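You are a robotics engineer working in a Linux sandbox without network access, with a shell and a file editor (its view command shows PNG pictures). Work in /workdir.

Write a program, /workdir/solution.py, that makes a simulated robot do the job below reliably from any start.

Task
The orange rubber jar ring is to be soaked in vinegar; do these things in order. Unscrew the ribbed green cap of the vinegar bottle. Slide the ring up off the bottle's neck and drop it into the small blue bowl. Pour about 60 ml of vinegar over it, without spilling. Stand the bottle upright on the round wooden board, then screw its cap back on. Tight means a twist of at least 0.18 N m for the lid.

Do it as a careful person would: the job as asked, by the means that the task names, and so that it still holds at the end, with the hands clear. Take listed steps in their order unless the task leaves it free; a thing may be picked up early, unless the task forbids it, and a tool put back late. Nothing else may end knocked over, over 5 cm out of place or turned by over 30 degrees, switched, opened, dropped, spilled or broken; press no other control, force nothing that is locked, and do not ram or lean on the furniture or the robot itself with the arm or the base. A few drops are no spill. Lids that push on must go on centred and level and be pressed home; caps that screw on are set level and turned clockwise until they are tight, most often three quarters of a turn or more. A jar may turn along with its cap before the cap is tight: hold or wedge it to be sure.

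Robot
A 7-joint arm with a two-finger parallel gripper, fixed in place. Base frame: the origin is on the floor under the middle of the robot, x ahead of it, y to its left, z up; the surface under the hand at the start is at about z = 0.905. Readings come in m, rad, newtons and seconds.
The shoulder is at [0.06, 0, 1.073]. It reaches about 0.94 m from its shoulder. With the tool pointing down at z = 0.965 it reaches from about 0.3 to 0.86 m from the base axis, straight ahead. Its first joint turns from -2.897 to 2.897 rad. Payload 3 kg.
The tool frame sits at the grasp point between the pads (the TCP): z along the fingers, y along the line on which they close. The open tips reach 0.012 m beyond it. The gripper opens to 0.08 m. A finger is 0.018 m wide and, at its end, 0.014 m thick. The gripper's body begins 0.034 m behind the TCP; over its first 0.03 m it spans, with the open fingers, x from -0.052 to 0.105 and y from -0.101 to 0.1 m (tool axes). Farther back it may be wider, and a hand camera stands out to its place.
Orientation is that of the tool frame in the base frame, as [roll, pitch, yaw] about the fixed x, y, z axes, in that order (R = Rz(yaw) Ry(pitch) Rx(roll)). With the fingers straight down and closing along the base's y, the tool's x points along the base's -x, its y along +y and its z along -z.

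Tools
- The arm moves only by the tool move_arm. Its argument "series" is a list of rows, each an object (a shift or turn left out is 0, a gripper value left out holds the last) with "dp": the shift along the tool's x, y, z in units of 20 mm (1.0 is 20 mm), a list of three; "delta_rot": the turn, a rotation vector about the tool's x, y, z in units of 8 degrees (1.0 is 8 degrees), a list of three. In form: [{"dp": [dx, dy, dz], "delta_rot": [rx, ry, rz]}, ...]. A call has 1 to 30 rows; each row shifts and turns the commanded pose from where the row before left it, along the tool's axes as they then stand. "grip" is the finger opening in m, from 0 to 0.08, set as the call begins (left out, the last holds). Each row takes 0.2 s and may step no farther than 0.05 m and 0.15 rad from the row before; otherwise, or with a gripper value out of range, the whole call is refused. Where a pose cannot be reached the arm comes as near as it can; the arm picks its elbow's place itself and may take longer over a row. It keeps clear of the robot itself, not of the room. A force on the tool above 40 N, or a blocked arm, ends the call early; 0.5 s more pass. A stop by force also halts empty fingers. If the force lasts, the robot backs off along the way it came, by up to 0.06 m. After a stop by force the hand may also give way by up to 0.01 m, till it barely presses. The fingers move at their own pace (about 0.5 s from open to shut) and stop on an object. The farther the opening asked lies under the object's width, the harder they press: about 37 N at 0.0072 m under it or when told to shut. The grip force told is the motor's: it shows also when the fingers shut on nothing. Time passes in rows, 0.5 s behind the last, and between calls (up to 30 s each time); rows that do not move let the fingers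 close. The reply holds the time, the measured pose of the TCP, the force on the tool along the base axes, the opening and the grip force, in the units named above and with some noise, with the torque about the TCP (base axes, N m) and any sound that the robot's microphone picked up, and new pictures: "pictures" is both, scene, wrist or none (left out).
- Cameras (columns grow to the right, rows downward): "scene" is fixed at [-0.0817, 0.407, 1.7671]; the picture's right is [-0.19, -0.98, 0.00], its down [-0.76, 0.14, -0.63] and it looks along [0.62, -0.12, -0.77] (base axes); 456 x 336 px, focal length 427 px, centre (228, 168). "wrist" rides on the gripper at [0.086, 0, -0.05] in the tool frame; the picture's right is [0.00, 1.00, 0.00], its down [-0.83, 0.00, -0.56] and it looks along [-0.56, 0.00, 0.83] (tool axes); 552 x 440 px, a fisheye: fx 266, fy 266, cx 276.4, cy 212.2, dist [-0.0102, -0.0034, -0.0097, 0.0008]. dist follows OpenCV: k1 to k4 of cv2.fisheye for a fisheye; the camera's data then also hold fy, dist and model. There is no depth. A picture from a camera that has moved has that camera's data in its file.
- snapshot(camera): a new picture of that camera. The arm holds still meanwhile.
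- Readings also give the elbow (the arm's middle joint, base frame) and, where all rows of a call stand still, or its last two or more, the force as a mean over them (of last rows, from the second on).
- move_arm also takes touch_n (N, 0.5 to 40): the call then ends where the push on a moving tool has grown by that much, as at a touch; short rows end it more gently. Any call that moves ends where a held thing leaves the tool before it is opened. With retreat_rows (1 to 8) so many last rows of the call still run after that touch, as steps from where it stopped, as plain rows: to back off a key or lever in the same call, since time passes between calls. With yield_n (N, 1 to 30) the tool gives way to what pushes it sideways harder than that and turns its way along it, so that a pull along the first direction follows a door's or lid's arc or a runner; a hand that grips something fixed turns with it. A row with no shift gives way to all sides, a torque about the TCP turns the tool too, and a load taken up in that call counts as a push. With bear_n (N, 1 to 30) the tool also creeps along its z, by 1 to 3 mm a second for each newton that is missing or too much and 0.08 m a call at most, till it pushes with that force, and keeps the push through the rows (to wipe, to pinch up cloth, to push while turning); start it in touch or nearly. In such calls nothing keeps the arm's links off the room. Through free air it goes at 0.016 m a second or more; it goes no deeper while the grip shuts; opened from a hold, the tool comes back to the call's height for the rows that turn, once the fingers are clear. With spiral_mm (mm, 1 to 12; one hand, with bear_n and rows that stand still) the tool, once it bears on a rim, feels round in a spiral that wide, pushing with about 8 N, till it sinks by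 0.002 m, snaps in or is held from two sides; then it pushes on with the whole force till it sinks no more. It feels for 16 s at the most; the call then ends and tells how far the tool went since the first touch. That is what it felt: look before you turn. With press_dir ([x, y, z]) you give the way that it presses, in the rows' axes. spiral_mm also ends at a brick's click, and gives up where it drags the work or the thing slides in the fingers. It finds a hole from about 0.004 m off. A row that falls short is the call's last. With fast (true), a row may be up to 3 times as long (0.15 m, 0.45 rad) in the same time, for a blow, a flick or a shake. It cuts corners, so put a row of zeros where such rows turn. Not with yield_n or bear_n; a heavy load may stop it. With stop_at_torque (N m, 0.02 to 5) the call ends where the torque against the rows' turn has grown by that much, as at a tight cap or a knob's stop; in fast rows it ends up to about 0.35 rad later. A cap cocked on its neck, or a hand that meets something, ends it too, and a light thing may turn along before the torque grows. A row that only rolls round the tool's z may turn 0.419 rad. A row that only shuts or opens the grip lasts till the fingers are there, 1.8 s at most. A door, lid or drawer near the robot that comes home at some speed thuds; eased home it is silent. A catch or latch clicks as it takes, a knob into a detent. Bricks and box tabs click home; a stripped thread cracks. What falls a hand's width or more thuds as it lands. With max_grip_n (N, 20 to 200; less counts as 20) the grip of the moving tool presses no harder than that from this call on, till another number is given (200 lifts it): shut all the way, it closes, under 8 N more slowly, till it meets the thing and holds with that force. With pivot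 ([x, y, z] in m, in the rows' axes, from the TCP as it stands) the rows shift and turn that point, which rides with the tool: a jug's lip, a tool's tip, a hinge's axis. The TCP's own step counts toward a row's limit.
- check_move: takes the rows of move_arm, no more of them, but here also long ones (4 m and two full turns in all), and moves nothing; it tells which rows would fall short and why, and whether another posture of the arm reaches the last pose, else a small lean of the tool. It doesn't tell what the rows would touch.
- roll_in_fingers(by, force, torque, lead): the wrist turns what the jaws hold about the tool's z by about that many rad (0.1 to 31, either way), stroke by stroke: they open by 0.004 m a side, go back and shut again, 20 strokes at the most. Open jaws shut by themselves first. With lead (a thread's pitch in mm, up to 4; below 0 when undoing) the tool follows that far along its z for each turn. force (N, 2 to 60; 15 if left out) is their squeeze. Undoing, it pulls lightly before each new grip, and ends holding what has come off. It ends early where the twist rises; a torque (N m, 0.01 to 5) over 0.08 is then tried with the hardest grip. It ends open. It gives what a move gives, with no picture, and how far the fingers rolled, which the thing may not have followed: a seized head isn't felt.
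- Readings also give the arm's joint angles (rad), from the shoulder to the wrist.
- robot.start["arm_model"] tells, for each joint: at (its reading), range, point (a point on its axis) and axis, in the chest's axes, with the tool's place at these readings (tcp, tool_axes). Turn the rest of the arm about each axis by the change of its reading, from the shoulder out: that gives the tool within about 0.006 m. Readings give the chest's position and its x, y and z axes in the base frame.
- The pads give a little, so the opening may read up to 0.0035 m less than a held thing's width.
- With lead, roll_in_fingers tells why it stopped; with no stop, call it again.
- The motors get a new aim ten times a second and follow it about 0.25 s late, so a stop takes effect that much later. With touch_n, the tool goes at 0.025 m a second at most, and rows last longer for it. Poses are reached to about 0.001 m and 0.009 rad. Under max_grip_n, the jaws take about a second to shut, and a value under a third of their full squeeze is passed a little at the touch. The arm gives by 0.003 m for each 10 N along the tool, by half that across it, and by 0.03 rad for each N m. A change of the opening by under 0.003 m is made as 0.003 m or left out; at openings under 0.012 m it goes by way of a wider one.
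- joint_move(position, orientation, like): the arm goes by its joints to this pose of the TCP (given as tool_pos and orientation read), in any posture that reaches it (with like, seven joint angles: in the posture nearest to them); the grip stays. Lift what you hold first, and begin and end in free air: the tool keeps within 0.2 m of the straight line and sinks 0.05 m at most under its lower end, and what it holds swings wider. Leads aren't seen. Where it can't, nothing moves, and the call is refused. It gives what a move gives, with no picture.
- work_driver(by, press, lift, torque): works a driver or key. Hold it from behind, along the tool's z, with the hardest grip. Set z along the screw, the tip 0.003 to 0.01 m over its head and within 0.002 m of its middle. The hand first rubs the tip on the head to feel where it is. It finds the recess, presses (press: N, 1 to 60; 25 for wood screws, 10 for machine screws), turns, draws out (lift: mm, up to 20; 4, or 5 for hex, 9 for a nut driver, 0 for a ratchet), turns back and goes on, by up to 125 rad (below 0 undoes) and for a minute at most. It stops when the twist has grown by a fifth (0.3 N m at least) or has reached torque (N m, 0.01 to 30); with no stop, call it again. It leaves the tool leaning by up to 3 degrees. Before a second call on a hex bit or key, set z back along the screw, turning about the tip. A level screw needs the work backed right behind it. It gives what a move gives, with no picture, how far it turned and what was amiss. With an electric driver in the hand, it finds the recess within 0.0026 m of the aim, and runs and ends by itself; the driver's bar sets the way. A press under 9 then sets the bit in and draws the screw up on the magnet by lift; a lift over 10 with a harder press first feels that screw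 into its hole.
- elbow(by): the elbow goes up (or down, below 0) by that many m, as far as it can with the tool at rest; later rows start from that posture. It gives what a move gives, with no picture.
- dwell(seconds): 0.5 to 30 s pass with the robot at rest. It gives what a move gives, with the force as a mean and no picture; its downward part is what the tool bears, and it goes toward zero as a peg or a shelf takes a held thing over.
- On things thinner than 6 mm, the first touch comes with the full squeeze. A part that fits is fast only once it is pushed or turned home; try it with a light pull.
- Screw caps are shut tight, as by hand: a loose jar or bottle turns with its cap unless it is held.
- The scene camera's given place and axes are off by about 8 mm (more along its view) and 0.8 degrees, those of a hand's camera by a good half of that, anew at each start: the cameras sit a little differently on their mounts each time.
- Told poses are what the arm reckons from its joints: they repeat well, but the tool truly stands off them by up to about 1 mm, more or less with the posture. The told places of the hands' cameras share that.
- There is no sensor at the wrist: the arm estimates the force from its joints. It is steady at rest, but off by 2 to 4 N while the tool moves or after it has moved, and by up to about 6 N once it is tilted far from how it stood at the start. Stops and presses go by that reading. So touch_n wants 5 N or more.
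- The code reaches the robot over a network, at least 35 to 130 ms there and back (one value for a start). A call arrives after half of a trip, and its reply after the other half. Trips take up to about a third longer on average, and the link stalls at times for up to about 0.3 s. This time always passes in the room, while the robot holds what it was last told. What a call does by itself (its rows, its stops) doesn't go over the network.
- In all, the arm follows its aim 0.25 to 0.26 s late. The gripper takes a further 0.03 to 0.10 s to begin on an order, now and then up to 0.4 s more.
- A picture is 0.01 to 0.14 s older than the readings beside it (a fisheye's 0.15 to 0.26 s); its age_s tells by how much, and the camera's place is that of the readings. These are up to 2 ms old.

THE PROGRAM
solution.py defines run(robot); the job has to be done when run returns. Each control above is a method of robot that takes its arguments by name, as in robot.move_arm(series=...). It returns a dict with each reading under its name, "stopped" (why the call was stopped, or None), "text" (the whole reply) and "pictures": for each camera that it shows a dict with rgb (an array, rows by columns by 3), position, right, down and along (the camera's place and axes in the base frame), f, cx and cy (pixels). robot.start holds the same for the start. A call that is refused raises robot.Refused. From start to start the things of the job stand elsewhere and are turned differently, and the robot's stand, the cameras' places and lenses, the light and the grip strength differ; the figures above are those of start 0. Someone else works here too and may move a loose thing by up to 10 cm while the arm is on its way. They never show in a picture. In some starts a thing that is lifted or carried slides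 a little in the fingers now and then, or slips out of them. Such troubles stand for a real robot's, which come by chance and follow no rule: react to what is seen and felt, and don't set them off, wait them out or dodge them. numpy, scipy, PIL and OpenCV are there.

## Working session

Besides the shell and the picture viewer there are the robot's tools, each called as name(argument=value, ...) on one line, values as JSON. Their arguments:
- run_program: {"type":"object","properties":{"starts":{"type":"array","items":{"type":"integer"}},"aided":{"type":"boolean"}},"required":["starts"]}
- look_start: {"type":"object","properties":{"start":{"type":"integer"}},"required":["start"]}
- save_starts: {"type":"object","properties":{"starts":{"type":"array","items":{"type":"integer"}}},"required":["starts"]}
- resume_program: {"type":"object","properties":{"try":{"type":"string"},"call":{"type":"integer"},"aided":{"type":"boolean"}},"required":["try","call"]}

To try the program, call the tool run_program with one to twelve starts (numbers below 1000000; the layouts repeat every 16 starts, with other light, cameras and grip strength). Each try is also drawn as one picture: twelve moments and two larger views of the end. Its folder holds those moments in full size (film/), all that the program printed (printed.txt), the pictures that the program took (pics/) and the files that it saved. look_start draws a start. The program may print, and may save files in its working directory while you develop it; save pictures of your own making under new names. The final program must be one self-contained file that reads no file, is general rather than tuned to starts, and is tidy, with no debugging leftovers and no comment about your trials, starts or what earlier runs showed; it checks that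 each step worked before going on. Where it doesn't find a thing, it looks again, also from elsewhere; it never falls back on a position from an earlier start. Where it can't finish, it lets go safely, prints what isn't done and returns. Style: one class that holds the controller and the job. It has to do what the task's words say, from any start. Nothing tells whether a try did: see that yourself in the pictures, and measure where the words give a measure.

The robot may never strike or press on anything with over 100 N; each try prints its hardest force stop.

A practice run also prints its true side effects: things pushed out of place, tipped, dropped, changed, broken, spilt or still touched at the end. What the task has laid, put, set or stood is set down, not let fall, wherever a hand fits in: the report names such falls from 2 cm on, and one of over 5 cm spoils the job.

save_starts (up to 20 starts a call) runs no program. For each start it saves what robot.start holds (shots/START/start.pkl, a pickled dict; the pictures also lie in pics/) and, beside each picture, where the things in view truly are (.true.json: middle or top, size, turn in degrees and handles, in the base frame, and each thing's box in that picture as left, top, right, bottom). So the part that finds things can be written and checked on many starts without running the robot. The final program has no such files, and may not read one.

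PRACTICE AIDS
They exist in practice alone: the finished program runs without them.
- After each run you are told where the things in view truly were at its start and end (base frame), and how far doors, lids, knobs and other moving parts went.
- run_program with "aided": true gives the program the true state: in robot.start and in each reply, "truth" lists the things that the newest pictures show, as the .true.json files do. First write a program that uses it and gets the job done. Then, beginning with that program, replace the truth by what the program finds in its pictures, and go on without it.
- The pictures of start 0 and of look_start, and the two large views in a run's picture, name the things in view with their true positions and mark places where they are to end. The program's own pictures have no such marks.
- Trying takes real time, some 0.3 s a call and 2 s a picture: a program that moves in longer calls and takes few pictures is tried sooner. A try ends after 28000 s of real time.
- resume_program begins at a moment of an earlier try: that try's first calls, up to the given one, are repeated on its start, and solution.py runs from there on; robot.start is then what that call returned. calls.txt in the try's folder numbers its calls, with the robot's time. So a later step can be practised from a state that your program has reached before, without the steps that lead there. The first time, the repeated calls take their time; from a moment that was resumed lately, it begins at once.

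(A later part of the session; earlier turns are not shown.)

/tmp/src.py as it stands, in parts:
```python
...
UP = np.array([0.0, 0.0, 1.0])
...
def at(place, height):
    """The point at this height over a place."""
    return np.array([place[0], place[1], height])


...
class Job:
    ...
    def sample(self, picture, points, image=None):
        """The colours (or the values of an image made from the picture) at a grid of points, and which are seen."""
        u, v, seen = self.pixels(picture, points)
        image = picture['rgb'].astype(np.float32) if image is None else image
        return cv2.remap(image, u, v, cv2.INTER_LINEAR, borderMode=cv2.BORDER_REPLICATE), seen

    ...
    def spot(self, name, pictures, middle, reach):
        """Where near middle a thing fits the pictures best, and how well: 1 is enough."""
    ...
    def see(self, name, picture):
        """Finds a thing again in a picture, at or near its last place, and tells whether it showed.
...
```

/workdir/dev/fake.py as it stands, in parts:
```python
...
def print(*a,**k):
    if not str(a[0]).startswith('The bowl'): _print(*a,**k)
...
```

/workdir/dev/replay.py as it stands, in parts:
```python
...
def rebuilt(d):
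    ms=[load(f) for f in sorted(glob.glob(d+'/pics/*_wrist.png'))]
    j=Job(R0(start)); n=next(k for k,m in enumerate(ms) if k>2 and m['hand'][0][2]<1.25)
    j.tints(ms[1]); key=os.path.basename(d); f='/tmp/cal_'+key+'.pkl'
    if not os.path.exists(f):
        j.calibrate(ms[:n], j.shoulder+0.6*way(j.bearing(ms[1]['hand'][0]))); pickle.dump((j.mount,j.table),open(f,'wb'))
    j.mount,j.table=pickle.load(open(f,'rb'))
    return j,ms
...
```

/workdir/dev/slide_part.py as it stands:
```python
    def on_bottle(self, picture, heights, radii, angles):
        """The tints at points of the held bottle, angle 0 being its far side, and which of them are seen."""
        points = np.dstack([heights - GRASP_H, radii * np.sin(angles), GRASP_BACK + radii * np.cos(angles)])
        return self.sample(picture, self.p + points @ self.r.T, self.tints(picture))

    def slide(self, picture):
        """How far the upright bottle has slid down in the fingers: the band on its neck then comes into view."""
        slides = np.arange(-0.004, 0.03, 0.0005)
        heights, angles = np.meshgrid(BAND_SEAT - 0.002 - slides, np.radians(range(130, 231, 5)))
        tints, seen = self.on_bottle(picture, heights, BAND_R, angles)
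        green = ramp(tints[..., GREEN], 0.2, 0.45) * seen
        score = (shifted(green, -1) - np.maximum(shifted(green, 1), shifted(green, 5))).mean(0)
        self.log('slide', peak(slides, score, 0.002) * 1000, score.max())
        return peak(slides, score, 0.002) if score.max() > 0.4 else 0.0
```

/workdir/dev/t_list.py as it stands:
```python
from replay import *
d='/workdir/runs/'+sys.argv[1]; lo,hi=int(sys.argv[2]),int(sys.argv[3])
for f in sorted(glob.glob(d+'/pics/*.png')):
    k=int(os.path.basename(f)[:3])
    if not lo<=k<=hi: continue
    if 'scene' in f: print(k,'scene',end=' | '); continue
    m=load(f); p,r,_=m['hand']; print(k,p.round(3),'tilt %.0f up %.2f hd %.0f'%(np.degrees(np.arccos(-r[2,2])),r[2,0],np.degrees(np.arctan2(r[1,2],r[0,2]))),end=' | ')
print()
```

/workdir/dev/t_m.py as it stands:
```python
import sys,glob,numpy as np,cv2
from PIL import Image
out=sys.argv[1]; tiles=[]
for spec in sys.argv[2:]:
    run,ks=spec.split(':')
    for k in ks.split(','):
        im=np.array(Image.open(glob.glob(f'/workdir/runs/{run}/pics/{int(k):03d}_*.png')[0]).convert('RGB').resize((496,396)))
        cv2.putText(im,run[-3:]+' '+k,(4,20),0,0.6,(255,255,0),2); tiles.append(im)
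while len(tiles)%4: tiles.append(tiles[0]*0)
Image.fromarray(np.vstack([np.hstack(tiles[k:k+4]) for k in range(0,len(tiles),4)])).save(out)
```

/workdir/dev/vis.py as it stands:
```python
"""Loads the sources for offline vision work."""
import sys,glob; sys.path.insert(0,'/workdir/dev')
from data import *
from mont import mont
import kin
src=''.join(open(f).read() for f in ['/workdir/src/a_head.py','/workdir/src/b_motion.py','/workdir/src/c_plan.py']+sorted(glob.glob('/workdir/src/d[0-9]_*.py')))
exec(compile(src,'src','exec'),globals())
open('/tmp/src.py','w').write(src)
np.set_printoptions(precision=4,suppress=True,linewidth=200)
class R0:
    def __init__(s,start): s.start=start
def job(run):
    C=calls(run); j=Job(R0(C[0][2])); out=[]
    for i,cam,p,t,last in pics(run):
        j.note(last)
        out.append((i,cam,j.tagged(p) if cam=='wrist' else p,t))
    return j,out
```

```bash
cd /workdir && cat src/e_job.py
```

```text
    # ------------------------------------------------------------------ coming to things

    def come_to(self, name, paths_at, meant, lead=()):
        """Goes to the best of the paths at a thing and looks at it there; follows the thing if it has been moved.

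        The look is taken after the path's poses named in lead. Gives the path's index and the picture.
        """
        for _ in range(4):
            place = self.place[name]
            paths = paths_at(place)
            index = self.travel(paths, meant)
            if index is None:
                raise RuntimeError(f'there is no way to get at the {name}')
            self.go(*(paths[index][k] for k in lead))
            picture = self.look()
            seen = self.see(name, picture)
            if seen and apart(self.place[name], place) < MOVED:
                return index, picture
            if lead:
                self.go(paths[index][0])
            if not seen:
                self.shunned.append(self.r)
                self.search(name)
        raise RuntimeError(f'the {name} does not stay where it was seen')

    def check_still(self, name):
        """Looks once more that a thing is where it was, and gives the picture."""
        place, picture = self.place[name], self.look()
        if not self.see(name, picture) or apart(self.place[name], place) > MOVED:
            raise RuntimeError(f'the {name} is no longer where it was')
        return picture

    def close_in(self, name, peek, *poses):
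        """Goes from the peek through poses where the bottle hides a thing; goes back to look if it seems moved."""
        self.go(*poses, step=0.03)
        if self.seems_moved(name):
            self.go(*poses[-2::-1], peek, step=0.03)
            self.check_still(name)
            self.go(*poses, step=0.03)

    def side_headings(self, place, sides=(1, -1)):
        return self.bearing(place) + np.radians([side * angle for side in sides for angle in range(20, 121, 10)])

    def put_down(self):
        """Sets what the hand holds on a free place of the table and draws the hand away."""
        name = self.held
        if name == 'cap':
            tilt, roll, height = *self.lean[:2], cap_hold(self.lean[0])
        else:
            tilt, roll, height = (90 * DEG, 0.0, GRASP_H) if name == 'bottle' else (0.0, 0.0, self.ring_at[2] + RING_R)
        for place in self.free_places():
            paths = [[(place + UP * (height + rise), attitude(heading, tilt, roll)) for rise in (0.07, 0.012, 0.0)]
                     for heading in np.radians(range(-180, 180, 15))]
            index = self.travel(paths, ('table',))
            if index is not None:
                break
        else:
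            raise RuntimeError(f'there is no free place for the {name}')
        self.sink_to(paths[index][1])
        self.lower(0.045)
        self.log('put down', self.p - paths[index][2][0])
        self.shift(0.001 * UP)
        self.held = None
        self.mark(name, self.p)
        self.withdraw()

    def withdraw(self):
        """Opens the fingers and draws them back and up."""
        self.grip(min(0.08, self.width + 0.008))
        self.grip(0.08)
        self.shift(-0.015 * self.r[:, 2])
        self.shift(0.05 * UP - 0.04 * at(self.r[:, 2], 0.0), step=0.025)

    # ------------------------------------------------------------------ the cap

    def cap_paths(self, seat, lean, sense):
        """Ways to a cap whose lower edge is at seat: a swing above it to see it from three sides, the way down, and
        a stroke about its axis, counter-clockwise for sense 1. On the table (sense 0) there is no stroke."""
        tilt, roll, stroke = lean
        centre = seat + UP * cap_hold(tilt)
        swing = sense * stroke or 80 * DEG
        paths = []
        for middle in self.bearing(seat) + np.radians(range(-40, 41, 5) if tilt and sense else range(-180, 180, 15)):
            headings = middle + swing * np.linspace(-0.5, 0.5, 9)
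            rs = [attitude(heading, tilt, roll) for heading in headings]
            hovers = [(centre + 0.06 * UP - 0.05 * np.sin(tilt) * way(heading), r) for heading, r in zip(headings, rs)]
            paths.append(hovers[::-2] + [(centre + 0.03 * UP, rs[0])] + [(centre, r) for r in rs[:9 if sense else 1]])
        return paths

    def choose_lean(self, sense):
        """The most upright way of holding the cap (tilt, roll, stroke) that the arm has room for at the bottle."""
        costs = []
        for lean in np.radians(LEANS):
            ranked = self.rate(self.cap_paths(self.place['bottle'] + UP * CAP_SEAT, lean, sense), ('bottle',))
            costs.append(ranked[0][0] if ranked else np.inf)
            if costs[-1] < 1.25:
                break
        if not np.isfinite(min(costs)):
            raise RuntimeError('the top of the bottle is out of reach')
        return np.radians(LEANS[int(np.argmin(costs))])

    def aim_at(self, name, sense):
        """Fixes the axis of the cap or the neck and comes close over it. Gives the pose that holds the cap there."""
        def paths_at(place):
            return self.cap_paths(place + UP * (CAP_SEAT if name == 'bottle' else 0.0), self.lean, sense)

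        index, picture = self.come_to(name, paths_at, (name, 'table'))
        path, pictures, places = paths_at(self.place[name])[index], [picture], [self.place[name]]
        for hovers in (path[1:3], path[3:5]):
            self.go(*hovers)
            pictures.append(self.check_still(name))
            places.append(self.place[name])
        self.place[name] = np.median(places, axis=0)
        self.fix_axis(name, pictures)
        path = paths_at(self.place[name])[index]
        self.go_exactly(path[5])
        return path[6]

    def pinch_cap(self, pose):
        self.go_exactly(pose)
        self.swung = 0.0
        if abs(self.grip(0.0) - 2 * CAP_R) > 0.004:
            raise RuntimeError('the fingers missed the cap')

    def take_cap(self, name, sense):
        """Pinches the cap, which is on the bottle or stands by itself, for turning it in this sense."""
        self.grip(0.08)
        self.lean = self.choose_lean(sense)
        self.pinch_cap(self.aim_at(name, sense if name == 'bottle' else 0))

    def press(self, newtons, angle=0.0):
        """Turns the hand about the bottle's axis, and moves it so as to stay on that axis and press this hard.

        Tells whether it went all the way.
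        """
        p, r = self.aim
        move = at(0.5 * (self.place['bottle'] - self.p), (self.reply['ft_force'][2] - newtons) / STIFFNESS)
        whole = self.go((p + move, turn(UP * angle) @ r), swing=0.1, pressing=True)
        self.swung += abs(unturn(self.aim[1] @ r.T)[2])
        return whole

    def unload(self):
        self.go((self.p, self.aim[1]))

    def regrip(self, sense, rise):
        """Lets go of the cap, swings back and pinches the cap anew, so much over its tight height."""
        self.unload()
        self.grip(0.06)
        self.place['bottle'] = at(self.p, self.place['bottle'][2])
        hold, r, pictures = UP * (CAP_SEAT + cap_hold(self.lean[0]) + rise), self.aim[1], []
        for share in (0.0, 0.5, 1.0):
            self.go((self.place['bottle'] + hold, turn(-sense * UP * self.swung * share) @ r))
            pictures.append(self.look())
        self.fix_axis('bottle', pictures)
        self.pinch_cap((self.place['bottle'] + hold, self.aim[1]))

    def twist(self, sense, newtons, enough):
        """Turns the pinched cap under a press, stroke by stroke, until enough(angle, rise, twists felt) holds.

        The press makes the bottle's foot grip what it stands on; it is eased where the arm stops at its limit of
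        force. Gives the cap's rise and the twists.
        """
        stroke = self.lean[2]
        part = stroke / np.ceil(stroke / (35 * DEG))
        push, rise, twists = newtons, 0.0, []
        while not enough(len(twists) * part, rise, twists):
            if push < 0.75 * newtons:
                raise RuntimeError('the arm keeps stopping at the cap')
            if self.swung + part > stroke + 5 * DEG:
                self.regrip(sense, 0.001 if newtons == HARD else THREAD_RISE)
            for _ in range(8):
                if abs(self.reply['ft_force'][2] - push) > 3:
                    self.press(push)
            height = self.p[2]
            if self.press(push, sense * part):
                rise += self.p[2] - height
                twists.append(-sense * np.dot(self.reply['torque'], self.r[:, 2]) / self.r[2, 2])
                self.log('twist', len(twists) * part / DEG, 'rise', rise * 1000, twists[-1], (self.p - self.place['bottle'])[:2] * 1000)
            else:
                push -= 2.0
        return rise, twists

    def unscrew(self):
        self.take_cap('bottle', 1)
        self.twist(1, HARD, lambda angle, rise, _: angle > (130 if rise > 0.0009 else 395) * DEG)
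        self.twist(1, GENTLE, lambda angle, *_: angle > 260 * DEG)
        self.unload()
        self.mark('bottle', self.p)
        self.held, self.marks = 'cap', ('ring', 'band')
        self.shift(0.03 * UP, step=0.006)
        aside = 0.015 * self.r[:, 1]
        self.shift(aside)
        picture = self.look()
        stayed, came = (self.shows('ring', picture, self.place['bottle'] + UP * RING_SEAT + shift)
                        for shift in (0.0, 0.027 * UP + aside))
        self.log('lift test', stayed, came)
        if came > stayed:
            self.held, self.marks = None, ('cap', 'ring')
            self.shift(-aside)
            raise RuntimeError('the bottle turned with its cap')
        self.shift(0.03 * UP - 0.04 * way(self.bearing(self.p)))

    def probe_paths(self, place):
        """Ways to a look straight down at the cap, and from there with one fingertip to just over its middle."""
        rs = [attitude(heading, 0.0) for heading in np.radians(range(-180, 180, 15))]
        offsets = ([-0.086, 0, -0.1], [0, 0.047, -0.06], [0, 0.047, -0.038])
        return [[(place + r @ offset, r) for offset in offsets] for r in rs]

    def roll_over(self, headings):
        """Pinches the cap with the hand leaning one way and sets it down leaning the other. Gives the heading taken."""
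        stations = ((44, 0.08), (44, 0.017), (44, 0.04), (6, 0.04), (-32, 0.04), (-32, 0.028), (-32, 0.08))
        paths = [[(self.place['cap'] + UP * height, attitude(heading, tilt * DEG)) for tilt, height in stations]
                 for heading in headings]
        index = self.travel(paths, ('cap', 'table'))
        if index is None:
            raise RuntimeError('there is no way to roll the cap over')
        _, grasp, *swing, low, away = paths[index]
        self.sink_to(grasp)
        self.pinch_cap(grasp)
        self.go(*swing, step=0.01)
        self.go(low, step=0.0015, touch_n=6)
        self.log('rolled')
        self.grip(2 * CAP_R + 0.005)
        self.go(away, step=0.01)
        return headings[index]

    def right_cap(self):
        """Rolls the cap over, a quarter turn at a time, until a fingertip set on it meets its top."""
        rolled = None
        for _ in range(8):
            self.grip(0.08)
            index, picture = self.come_to('cap', self.probe_paths, ('cap', 'table'))
            axis = self.lying_axis(picture)
            if axis is not None:
                rolled = self.roll_over([way_round for way_round in (axis, axis + np.pi)
                                         if rolled is None or np.cos(way_round - rolled) >= 0])
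                continue
            _, above, near = self.probe_paths(self.place['cap'])[index]
            self.go(above)
            self.go_exactly(near)
            upright = self.lower(0.017)
            self.log('probed', upright, (self.p - near[0]) * 1000)
            self.go(above)
            if upright:
                return
            rolled = self.roll_over(np.radians(range(-180, 180, 15)))
        raise RuntimeError('the cap does not come to stand')

    def seek_cap(self):
        """Finds a cap that has left the fingers: on the neck, or else on the table, where it is set upright."""
        if self.shows('cap', self.look(), self.place['bottle'] + UP * (CAP_SEAT + 0.01)) >= 1:
            self.marks = ('cap',)
            del self.place['cap']
        else:
            self.right_cap()
        self.fallen.remove('cap')

    def uncap(self):
        if 'cap' in self.fallen:
            self.seek_cap()
        if 'cap' in self.marks:
            self.unscrew()
        if self.held == 'cap':
            self.put_down()
        if not self.see('cap', self.look()):
            self.fallen.add('cap')
            raise RuntimeError('the cap is not where it was set down')

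    def seat_cap(self):
        """Lowers the held cap over the neck. Where it meets the lip instead, it tries close by in a widening spiral."""
        centre, r = self.aim_at('bottle', -1)
        self.go((centre + 0.022 * UP, r))
        for k in range(36):
            self.go_exactly((at(centre + 0.0006 * np.sqrt(k) * way(2.4 * k), self.aim[0][2]), r))
            self.lower(self.aim[0][2] - centre[2] + 0.006)
            self.log('touched', k, (self.p - centre) * 1000)
            if self.p[2] < centre[2] + 0.009:
                self.held, self.marks, self.swung = None, ('cap',), 0.0
                self.place['bottle'] = at(self.p, self.place['bottle'][2])
                del self.place['cap']
                return
            self.shift(0.003 * UP)
        raise RuntimeError('the cap does not go over the neck')

    def recap(self):
        if 'cap' in self.fallen:
            self.seek_cap()
        if 'cap' in self.marks:
            self.take_cap('bottle', -1)
        else:
            if self.held != 'cap':
                self.take_cap('cap', -1)
                self.held = 'cap'
                self.shift(0.07 * UP, step=0.02)
            self.seat_cap()

        def tight(twists):
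            """Whether the last twists felt are well above those of the free thread."""
            return len(twists) >= 6 and np.mean(twists[-3:]) > np.mean(free + twists[:3]) + 0.14

        first_rise, free = self.twist(-1, GENTLE, lambda angle, *_: angle > 95 * DEG)
        rise, twists = self.twist(-1, HARD, lambda angle, _, felt: angle > (295 if tight(felt) else 595) * DEG)
        self.unload()
        self.place['bottle'] = at(self.p, self.place['bottle'][2])
        self.withdraw()
        self.log('tight', tight(twists), first_rise * 1000, rise * 1000)
        if not tight(twists) and first_rise + rise > -THREAD_RISE / 2:
            raise RuntimeError('the cap neither sank nor grew tight')

    # ------------------------------------------------------------------ the ring

    def slide_paths(self, place):
        """Ways of the hand, on its side and nearly level, down beside the neck, in to the ring's wall, and up.

        The last bit in goes upward: pinched at its own height, the tilted ring would wedge on the bottle's shoulder.
        """
        rs = [attitude(self.bearing(place) + side * DEG, 76 * DEG, roll * DEG)
              for side in range(-120, 121, 15) for roll in (90, -90)]
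        stations = ((0.02, 0.13), (0.02, 0.085), (0.02, 0.0), (0.001, 0.0), (-0.002, 0.0075), (0.001, 0.02),
                    (0.001, 0.1))
        return [[(place + UP * (RING_SEAT + rise) - r @ BY_FACES - back * r[:, 2], r) for back, rise in stations]
                for r in rs]

    def pinch_ring(self, ring_at, *poses):
        """Shuts the fingers on the ring's wall and lifts it through these poses."""
        self.marks = ('band',)
        if not LEAST_WIDTH['ring'] < self.grip(0.0) < 0.013:
            self.fallen.add('ring')
            raise RuntimeError('the fingers missed the ring')
        self.held, self.ring_at = 'ring', ring_at
        self.go(*poses, step=0.01)

    def fetch_ring(self):
        """Slides the ring up off the neck, or picks it up from where it has fallen."""
        self.grip(0.026)
        index, picture = self.come_to('bottle', self.slide_paths, ('bottle',))
        seats = [self.place['bottle'] + UP * (RING_SEAT + rise) for rise in (-0.004, 0.0, 0.004)]
        if 'ring' in self.fallen and max(self.shows('ring', picture, seat) for seat in seats) < 0.9:
            self.pick_ring()
            return
        self.sink_to(self.slide_paths(self.place['bottle'])[index][1])
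        self.check_still('bottle')
        beside, under, grasp, *lift = self.slide_paths(self.place['bottle'])[index][2:]
        self.sink_to(beside)
        self.go_exactly(beside)
        self.go(under, grasp, step=0.004)
        self.pinch_ring(BY_FACES, *lift)

    def pick_ring(self):
        def paths_at(place):
            rs = [attitude(heading, 0.0) for heading in np.radians(range(-180, 180, 15))]
            return [[(place + UP * (0.0015 + rise) - r @ BY_EDGES, r) for rise in (0.13, 0.012, 0.0)] for r in rs]

        self.search('ring')
        index, _ = self.come_to('ring', paths_at, ('table',))
        hover, low, _ = paths_at(self.place['ring'])[index]
        self.sink_to(low)
        self.lower(0.02)
        self.shift(0.0015 * UP)
        self.pinch_ring(BY_EDGES, hover)

    def drop_paths(self, place):
        """Ways to a look down into the bowl, and from there to where the held ring hangs inside its rim.

        A tilted ring lands on its far edge and falls back toward the hand, so it is let go beyond the middle.
        """
        tilt = 45 * DEG * (self.ring_at[1] == 0)
        rs = [attitude(heading * DEG, tilt, roll * DEG) for heading in range(-180, 180, 15) for roll in (90, -90)]
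        return [[(place + at(0.011 * r[:, 2], height) - r @ self.ring_at, r) for height in (0.2, 0.115, 0.061)]
                for r in rs]

    def drop_ring(self):
        index, _ = self.come_to('bowl', self.drop_paths, ('bowl',))
        self.go(self.drop_paths(self.place['bowl'])[index][1], step=0.025)
        self.check_still('bowl')
        hover, above, low = self.drop_paths(self.place['bowl'])[index]
        self.sink_to(low)
        self.held, self.place['ring'] = None, self.place['bowl']
        self.fallen.add('ring')
        self.grip(0.026)
        self.go(above, hover, step=0.02)

    def ring_in_bowl(self):
        _, picture = self.come_to('bowl', self.drop_paths, ('bowl',))
        return self.spot('ring', [picture], self.place['bowl'] + 0.01 * UP, 0.025)[1] >= 1

    def move_ring(self):
        if self.held != 'ring':
            if 'ring' in self.fallen and self.ring_in_bowl():
                return
            self.fetch_ring()
        self.drop_ring()
        if not self.ring_in_bowl():
            raise RuntimeError('the ring is not in the bowl')

    # ------------------------------------------------------------------ the bottle

    def side_paths(self, place, sides=(1, -1)):
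        """Ways of the level hand down along the bottle, in to its axis, and up again."""
        stations = ((0.03, 0.31), (0.015, 0.26), (0.015, 0.205), (0.015, GRASP_H), (GRASP_BACK, GRASP_H),
                    (GRASP_BACK, GRASP_H + 0.1))
        return [[(place + UP * rise - back * way(heading), attitude(heading, 90 * DEG)) for back, rise in stations]
                for heading in self.side_headings(place, sides)]

    def peek(self, place, heading, sense):
        """Two poses beside a place: the held bottle upright, and tipped so that the camera sees past it."""
        hand = at(place + 0.132 * sense * way(heading + 90 * DEG) - 0.11 * way(heading), self.table + 0.2)
        return [(hand, attitude(heading, 90 * DEG, sense * tip * DEG)) for tip in (0, 30)]

    def pour_paths(self, place):
        """Rolls that tip the held bottle's mouth over the bowl, in either sense and from every side."""
        paths = []
        for sense, heading in itertools.product((1, -1), self.side_headings(place)):
            hand = at(place + 0.132 * sense * way(heading + 90 * DEG) - GRASP_BACK * way(heading), self.table + 0.125)
            paths.append(self.peek(place, heading, sense) + [
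                (hand + UP * rise, attitude(heading, 90 * DEG, sense * tip))
                for tip, rise in ((35 * DEG, 0.04), (READY_TIP, 0.0), (80 * DEG, 0.0), (LAST_TIP, 0.0))])
        return paths

    def stand_paths(self, place):
        """Ways to set the held bottle down on the board and draw the hand away."""
        paths = []
        for sense, heading in itertools.product((1, -1), self.side_headings(place)):
            hand, r = place + UP * (BOARD_H + GRASP_H) - GRASP_BACK * way(heading), attitude(heading, 90 * DEG)
            stations = ((0.0, 0.07), (0.0, 0.032), (0.0, 0.0), (0.055, 0.05), (0.055, 0.18))
            paths.append(self.peek(place, heading, sense)
                         + [(hand + UP * rise - back * way(heading), r) for back, rise in stations])
        return paths

    def grasp_side(self):
        """The side (1 or -1) from which the hand holds the bottle best all the way: taking, pouring and standing."""
        costs = {1: 0.0, -1: 0.0}
        for paths, meant, self.held in ((self.pour_paths(self.place['bowl']), ('bowl',), 'bottle'),
                                        (self.stand_paths(self.place['board']), ('board', 'table'), 'bottle'),
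                                        (self.side_paths(self.place['bottle']), ('bottle',), None)):
            ranked = self.rate(paths, meant)
            for side in costs:
                costs[side] += min([cost for cost, _, q, _ in ranked if side * q[4] > 0.5], default=100.0)
        return min(costs, key=costs.get)

    def take_bottle(self):
        """Brings the open fingers down on either side of the bottle, looking as they go, and lifts it."""
        sides = (self.grasp_side(),)
        self.grip(0.08)
        index, _ = self.come_to('bottle', lambda place: self.side_paths(place, sides), ('bottle',))
        for station in (1, 2):
            self.sink_to(self.side_paths(self.place['bottle'], sides)[index][station])
            self.check_still('bottle')
        beside, grasp = self.side_paths(self.place['bottle'], sides)[index][3:5]
        self.sink_to(beside)
        self.go_exactly(grasp)
        if abs(self.grip(0.0) - 2 * BOTTLE_R) > 0.005:
            raise RuntimeError('the fingers missed the bottle')
        if self.tip is None:
            self.full = self.amount_in_bottle(self.look())
        self.held = 'bottle'
        self.shift(0.08 * UP, step=0.016)

    def measure(self, picture, upright):
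        """Finds how many ml have been poured, by this picture of the bowl and a look at the bottle held upright.

        The middle one of several measures counts: the bowl's tint (twice, as the steadiest), the edge of the pool,
        the fall of the level in the bottle (too much if it has slid in the fingers), and what the tilt led to expect.
        """
        self.go(upright)
        if self.tip is None:
            self.dry_tint, self.tip = self.floor_tint(picture), running_tip(self.full or LEVELS[2, -1])
            return
        by_tint = np.interp(self.dry_tint - self.floor_tint(picture), FILLS[3], FILLS[0])
        left = self.full and self.amount_in_bottle(self.look())
        amounts = [by_tint, by_tint, self.amount_by_edge(picture), left and self.full - left, self.poured]
        self.log('measured', self.tip / DEG, 'tint edge level tilt', *amounts[1:])
        self.poured = np.median([amount for amount in amounts if amount is not None])

    def run_out(self, amount, ready, further):
        """Tips the bottle till the wrist, which sticks a little, reads the tilt that lets so many ml more run out."""
        hand, r = ready
        sense, kept = np.sign(unturn(r.T @ further[1])[2]), kept_at(self.tip)
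        tip = running_tip(kept - amount)
        for extra in np.radians([-6, 0.1, 0.25, 0.4, 0.55]):
            self.go((hand, r @ turn([0, 0, sense * (tip + extra - READY_TIP)])))
            self.log('nudged', tip / DEG, extra / DEG, np.arccos(self.r[2, 0]) / DEG)
            if np.arccos(self.r[2, 0]) > tip - 0.15 * DEG:
                break
        self.note(self.robot.dwell(seconds=9))
        self.tip = np.arccos(self.r[2, 0])
        self.poured += kept - kept_at(self.tip)
        self.log('tipped', tip / DEG, self.tip / DEG)
        self.go(ready)

    def pour(self):
        """Lets a good half of what is missing run out each time, and measures in between."""
        if self.held != 'bottle':
            self.take_bottle()
        index, picture = self.come_to('bowl', self.pour_paths, ('bowl',), lead=(1,))
        for _ in range(12):
            upright, peek, near, ready, further, _ = self.pour_paths(self.place['bowl'])[index]
            self.measure(picture, upright)
            if self.poured > WANTED_ML - 6:
                print(f'The bowl holds about {self.poured:.0f} ml.')
                return
            self.go(peek)
            self.close_in('bowl', peek, near, ready)
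            self.run_out(max(5.0, 0.6 * (WANTED_ML - self.poured)), ready, further)
            self.go(near, peek, step=0.03)
            picture = self.check_still('bowl')
        raise RuntimeError('too little vinegar comes')

    def stand_bottle(self):
        if self.held != 'bottle':
            self.take_bottle()
        index, _ = self.come_to('board', self.stand_paths, ('board', 'table'), lead=(1,))
        upright, peek, above, low, _, _, away = self.stand_paths(self.place['board'])[index]
        self.close_in('board', peek, upright, above, low)
        if not self.lower(0.04, 8):
            raise RuntimeError('the bottle did not meet the board')
        self.log('stood', self.p - low[0])
        self.held, self.place['bottle'] = None, self.place['board'] + UP * BOARD_H
        self.withdraw()
        self.go(away)
        if not self.stands_well():
            raise RuntimeError('the bottle is not well on the board')

    def stands_well(self):
        picture = self.look()
        self.see('board', picture)
        if not self.see('bottle', picture):
            self.search('bottle')
        return apart(self.place['bottle'], self.place['board']) < BOARD_R - BOTTLE_R - 0.01

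    def leave(self):
        """Stands the bottle anew if it has been moved, and takes the hand back to where it has most room."""
        if self.held == 'bottle' or not self.stands_well():
            self.stand_bottle()
        self.travel([[(at(self.shoulder + 0.5 * way(bearing), self.table + 0.38), attitude(bearing, 0.0, roll))]
                     for bearing in self.bearing(self.p) + np.radians([-25, 0, 25]) for roll in (0.0, np.pi)])

    # ------------------------------------------------------------------ the job

    def recover(self):
        """Brings the hand into free air after a step went wrong, with what it still holds and the bottle upright."""
        self.note(self.robot.dwell(seconds=0.5))
        if self.held == 'bottle':
            heading = np.arctan2(self.r[1, 2], self.r[0, 2])
            self.go((at(self.p, max(self.p[2], self.table + 0.2)), attitude(heading, 90 * DEG)))
        elif self.held:
            self.shift(0.04 * UP)
        elif self.p[2] < self.table + 0.3:
            self.unload()
            if self.width > LEAST_WIDTH['cap'] and self.reply['grasp_force'] > 15:
                self.lower(0.07, step=0.002)
            self.withdraw()

    def let_go(self):
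        """Leaves the hand empty and clear of things."""
        self.recover()
        if self.held:
            self.put_down()

    def attempt(self, step, tries):
        """Does a step, and takes it up again where it goes wrong. Tells whether it got done."""
        self.shunned = []
        for k in range(tries):
            try:
                if k:
                    self.recover()
                step()
                return True
            except (RuntimeError, ValueError, self.robot.Refused) as trouble:
                print(f'Trouble: {trouble}.')
                self.aim = (self.p, self.r)
                self.shunned.append(self.r)
        return False

    def work(self):
        steps = [('find the things', self.survey),
                 ('unscrew the cap', self.uncap),
                 ('slide the ring off the neck and drop it into the bowl', self.move_ring),
                 ('pour 60 ml of vinegar over the ring', self.pour),
                 ('stand the bottle on the board', self.stand_bottle),
                 ('screw the cap back on', self.recap),
                 ('leave the capped bottle standing on the board', self.leave)]
        for k, (_, step) in enumerate(steps):
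            if not self.attempt(step, 8):
                self.attempt(self.let_go, 2)
                print('Not done: ' + '; '.join(words for words, _ in steps[k:]) + '.')
                return
        print('The job is done.')
```

```bash
cd /workdir && python3 dev/t_list.py 059_start501 120 300 && python3 dev/t_m.py /tmp/a.png 059_start501:128,131,143,168,185,197,210,215
```

```text
123 [0.436 0.32  0.986] tilt 0 up -0.01 hd 29 | 128 [0.734 0.094 1.221] tilt 76 up -0.00 hd 71 | 131 [0.732 0.094 1.176] tilt 76 up -0.00 hd 71 | 143 [0.558 0.111 1.13 ] tilt 45 up -0.00 hd 104 | 145 [0.559 0.111 1.045] tilt 45 up -0.00 hd 104 | 152 [0.559 0.112 1.13 ] tilt 45 up -0.00 hd 104 | 156 [0.744 0.114 1.216] tilt 90 up 1.00 hd 82 | 159 [0.746 0.128 1.166] tilt 90 up 1.00 hd 82 | 163 [0.747 0.127 1.111] tilt 90 up 1.00 hd 82 | 168 [0.748 0.14  1.021] tilt 90 up 1.00 hd 82 | 173 [ 0.652 -0.015  1.105] tilt 90 up 0.87 hd 74 | 177 scene | 185 [ 0.653 -0.017  1.106] tilt 90 up 0.86 hd 74 | 187 [ 0.652 -0.016  1.106] tilt 90 up 1.00 hd 74 | 190 scene | 197 [ 0.652 -0.016  1.106] tilt 90 up 0.87 hd 74 | 199 [ 0.653 -0.016  1.106] tilt 90 up 1.00 hd 74 | 202 scene | 210 [ 0.652 -0.016  1.105] tilt 90 up 0.87 hd 74 | 212 [ 0.652 -0.016  1.105] tilt 90 up 1.00 hd 74 | 215 [ 0.549 -0.35   1.106] tilt 90 up 0.87 hd 31 | 218 scene | 225 [ 0.525 -0.212  1.215] tilt 90 up 1.00 hd 30 | 230 [0.438 0.323 0.981] tilt 0 up -0.00 hd 108 | 232 [0.436 0.321 0.982] tilt 0 up -0.00 hd 8 | 234 [0.436 0.322 0.982] tilt 0 up -0.01 hd -35 | 243 [ 0.577 -0.184  1.213] tilt 0 up -0.00 hd -56 | 245 [ 0.577 -0.185  1.213] tilt 0 up -0.01 hd -1 | 247 [ 0.577 -0.185  1.213] tilt 0 up -0.00 hd 78 | 271 [ 0.576 -0.187  1.154] tilt 0 up -0.00 hd -157 | 273 [ 0.575 -0.187  1.154] tilt 0 up -0.00 hd 54 | 275 [ 0.576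 -0.187  1.154] tilt 0 up -0.00 hd 99 | 297 [ 0.578 -0.184  1.218] tilt 0 up -0.01 hd -132 | 
```

View /tmp/a.png

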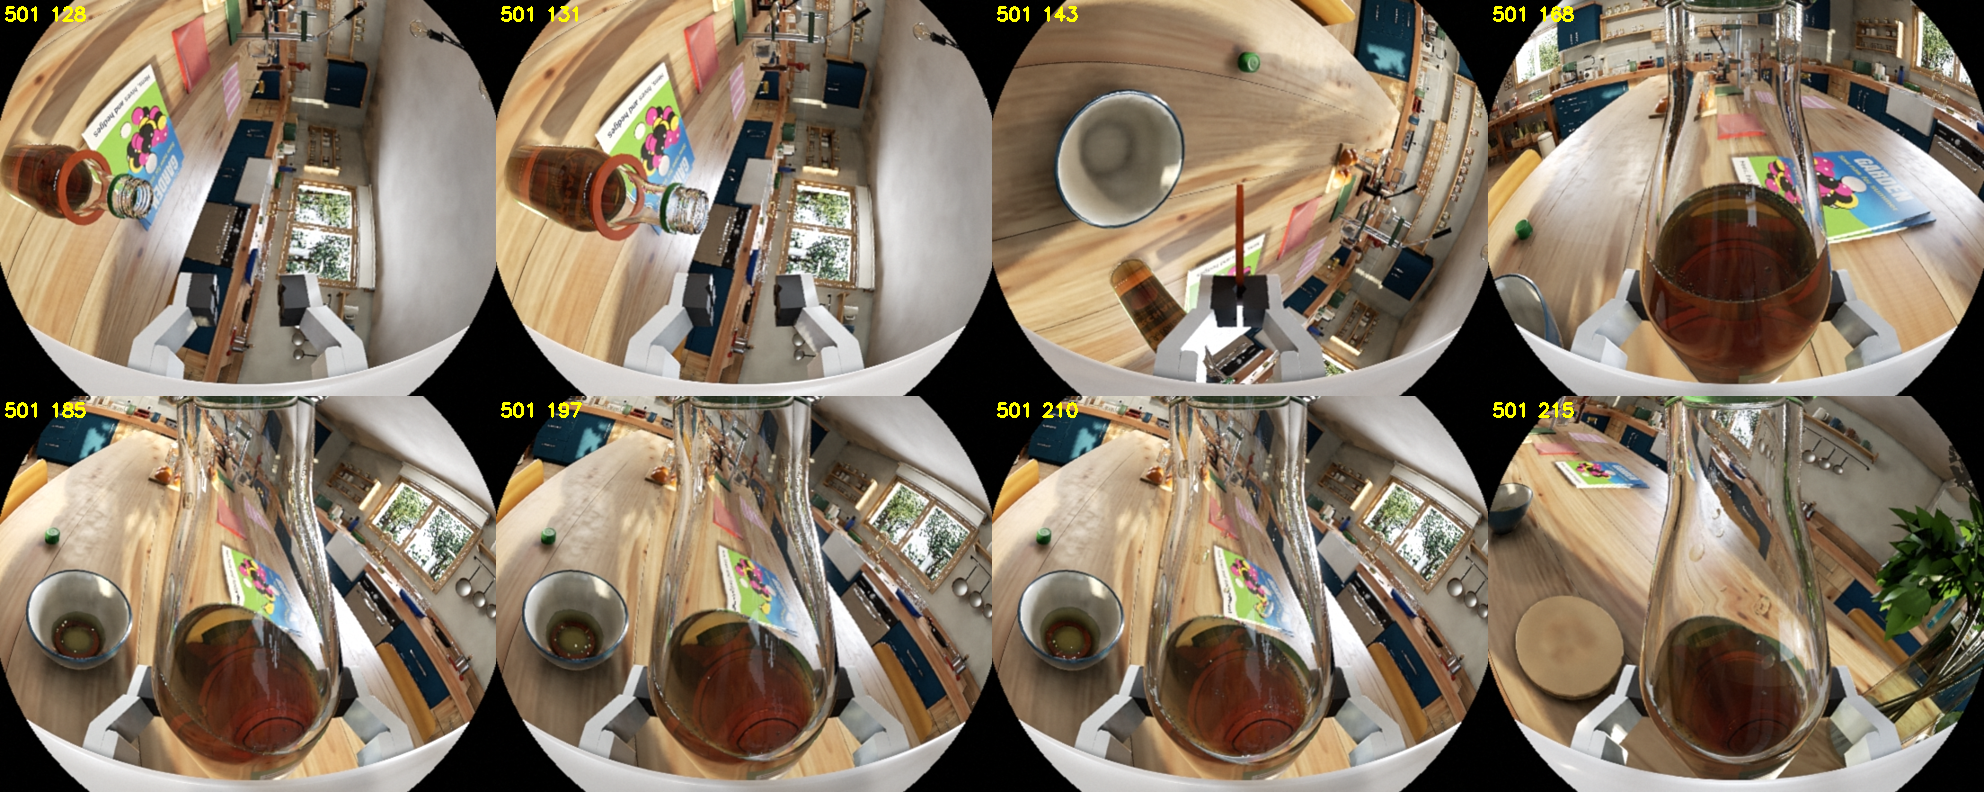

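View /workdir/runs/059_start501/film.png

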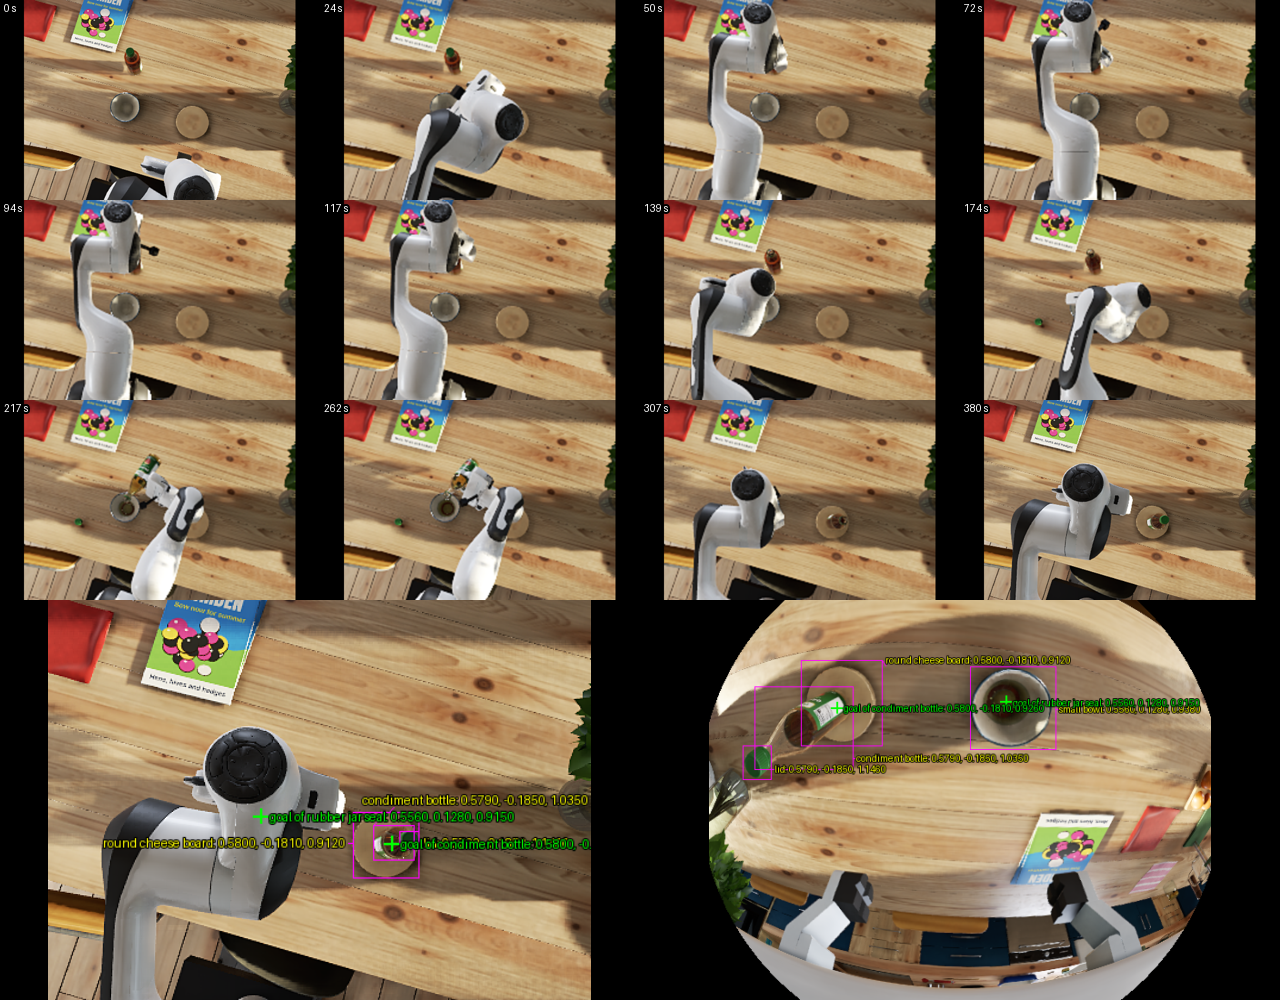

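```bash
cd /workdir && cat > dev/t_rings.py <<'E'
from replay import *
tiles=[]
for pre in sys.argv[1:]:
  for d in sorted(glob.glob(f'/workdir/runs/{pre}*')):
    try:
        j,ms=rebuilt(d)
        ks=[k for k,m in enumerate(ms) if abs(m['hand'][1][2,2]+0.707)<0.02 and abs(m['hand'][1][2,0])<0.05 and abs(m['hand'][0][2]-1.13)<0.006]
        k=ks[-1]
    except Exception as e:
        print(d,e); continue
    p,r,_=ms[k]['hand']; ms[k]['hand']=(p,r,0.026)
    j.place={'bowl':at(p+0.018*r[:,2],j.table)}; j.see('bowl',ms[k])
    b=j.place['bowl']; f=r[:,2]*[1,1,0]; f/=np.linalg.norm(f); s=np.cross(f,UP)
    g=np.arange(-0.06,0.06,0.0006)[:200]; U,V=np.meshgrid(g,-g)
    pts=b+UP*0.008+U[...,None]*s+V[...,None]*f
    rgb,_=j.sample(ms[k],pts,ms[k]['rgb'].astype(np.float32))
    im=Image.fromarray(np.uint8(np.clip(rgb*1.2,0,255))); dr=ImageDraw.Draw(im)
    c,sc=j.spot('ring',[ms[k]],b+0.01*UP,0.025)[:2]
    off=(np.array(c)-b)
    dr.ellipse((98,98,102,102),fill=(0,255,255))
    dr.text((2,2),os.path.basename(d)[-3:]+' %.0f %.0f'%(off@s*1000,off@f*1000),fill=(0,0,255)); tiles.append(np.array(im))
while len(tiles)%9: tiles.append(tiles[0]*0)
Image.fromarray(np.vstack([np.hstack(tiles[k:k+9]) for k in range(0,len(tiles),9)])).save('/tmp/m.png')
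E
time python3 dev/t_rings.py 054 056 057 059
```

```text
/workdir/runs/057_start492 list index out of range
real	0m51.957s
user	0m49.174s
sys	0m1.621s
```

View /tmp/m.png

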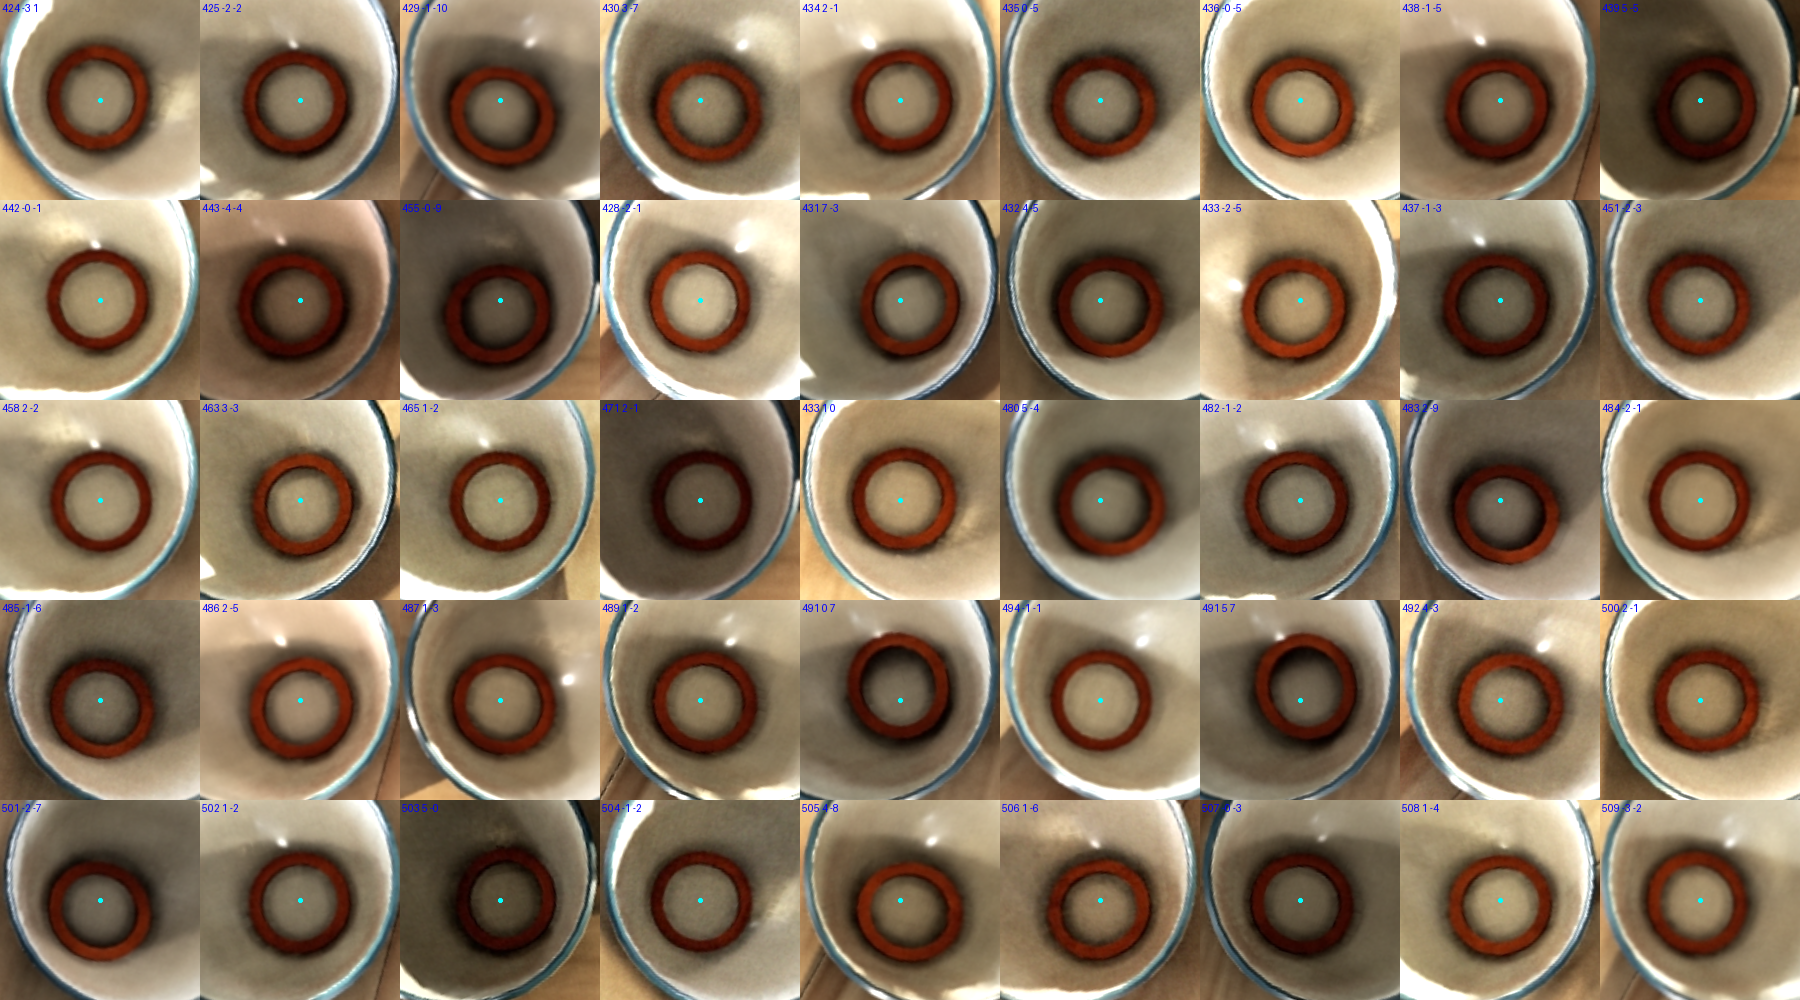

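```bash
cd /workdir && cat runs/057_start494/printed.txt; python3 dev/t_list.py 057_start494 135 260
```

```text
Trouble: the bottle left the fingers.
Trouble: the bottle left the fingers.
The bowl holds about 60 ml.
The job is done.
135 [0.5   0.378 1.167] tilt 90 up 1.00 hd -31 | 139 [0.499 0.378 1.112] tilt 90 up 1.00 hd -31 | 146 [0.51  0.372 1.021] tilt 90 up 1.00 hd -31 | 158 [0.48  0.372 1.217] tilt 90 up 1.00 hd -1 | 161 [0.498 0.378 1.167] tilt 90 up 1.00 hd -0 | 165 [0.498 0.378 1.112] tilt 90 up 1.00 hd -0 | 170 [0.509 0.378 1.022] tilt 90 up 1.00 hd -0 | 182 [0.484 0.392 1.217] tilt 90 up 1.00 hd -30 | 186 [0.5   0.385 1.167] tilt 90 up 1.00 hd -30 | 189 [0.5   0.386 1.112] tilt 90 up 1.00 hd -30 | 196 [0.51  0.38  1.021] tilt 90 up 1.00 hd -30 | 201 [0.335 0.688 1.107] tilt 90 up 0.87 hd 36 | 206 scene | 213 [0.334 0.687 1.107] tilt 90 up 0.87 hd 36 | 215 [0.334 0.687 1.107] tilt 90 up 1.00 hd 35 | 218 scene | 225 [0.334 0.687 1.107] tilt 90 up 0.87 hd 36 | 227 [0.333 0.687 1.108] tilt 90 up 1.00 hd 36 | 230 scene | 237 [0.333 0.687 1.106] tilt 90 up 0.87 hd 36 | 239 [0.334 0.687 1.106] tilt 90 up 1.00 hd 36 | 242 scene | 248 [0.333 0.687 1.106] tilt 90 up 0.87 hd 36 | 251 [0.334 0.687 1.106] tilt 90 up 1.00 hd 35 | 255 [0.579 0.429 1.107] tilt 90 up 0.87 hd -5 | 257 scene | 
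```

```bash
cd /workdir && python3 dev/t_list.py 057_start494 100 135; cat > /tmp/q.py <<'E'
import sys; sys.path.insert(0,'/workdir/dev')
from replay import *
j,ms=rebuilt('/workdir/runs/057_start494')
tiles=[]
for m in ms:
    k=int(m['file'][:3])
    p,r,_=m['hand']
    if k in (201,213,225,248): guess=None
    elif abs(r[2,2]+0.707)<0.02 and abs(r[2,0])<0.05: guess=at(p+0.018*r[:,2],j.table)
    else: continue
    if guess is None:
        side=r[:,0]*[1,1,0]; side/=np.linalg.norm(side); guess=at(p+0.132*side+0.11*r[:,2],j.table)
    j.place={'bowl':guess}; ok=j.see('bowl',m); b=j.place['bowl']
    c,sc=j.spot('ring',[m],b+0.01*UP,0.025)[:2]
    print(k,ok,b.round(4),'ring',((np.array(c)-b)*1000).round(0),round(float(sc),2))
    g=np.arange(-0.09,0.09,0.0004)[:450]; U,V=np.meshgrid(g,-g)
    pts=b+UP*0.008+U[...,None]*np.array([1,0,0])+V[...,None]*np.array([0,1,0])
    rgb,_=j.sample(m,pts,m['rgb'].astype(np.float32))
    im=Image.fromarray(np.uint8(np.clip(rgb*1.2,0,255))); dr=ImageDraw.Draw(im); dr.ellipse((223,223,227,227),fill=(0,255,255)); dr.text((2,2),str(k),fill=(0,0,255)); tiles.append(np.array(im))
while len(tiles)%4: tiles.append(tiles[0]*0)
Image.fromarray(np.vstack([np.hstack(tiles[k:k+4]) for k in range(0,len(tiles),4)])).save('/tmp/m.png')
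E
cd dev && python3 /tmp/q.py
```

```text
100 [0.333 0.408 0.988] tilt 0 up -0.00 hd 165 | 103 [0.472 0.4   1.222] tilt 76 up 0.00 hd -36 | 107 [0.471 0.4   1.177] tilt 76 up 0.00 hd -36 | 119 [0.487 0.639 1.13 ] tilt 45 up -0.00 hd -0 | 121 [0.486 0.644 1.045] tilt 45 up -0.00 hd -0 | 128 [0.486 0.644 1.13 ] tilt 45 up -0.00 hd -0 | 132 [0.486 0.386 1.216] tilt 90 up 1.00 hd -31 | 135 [0.5   0.378 1.167] tilt 90 up 1.00 hd -31 | 
119 True [0.5026 0.6442 0.9052] ring [-20.   5.  10.] 0.31
121 True [0.5021 0.6439 0.9052] ring [-12.   0.  10.] 0.32
128 True [0.5027 0.6443 0.9052] ring [-1.  1. 10.] 2.21
201 True [0.5017 0.6437 0.9052] ring [-0. -0. 10.] 2.07
213 True [0.5016 0.6434 0.9052] ring [ 0.  1. 10.] 1.84
225 True [0.5012 0.6438 0.9052] ring [10. -1. 10.] 2.11
248 True [0.5021 0.6433 0.9052] ring [11. -1. 10.] 2.07
```

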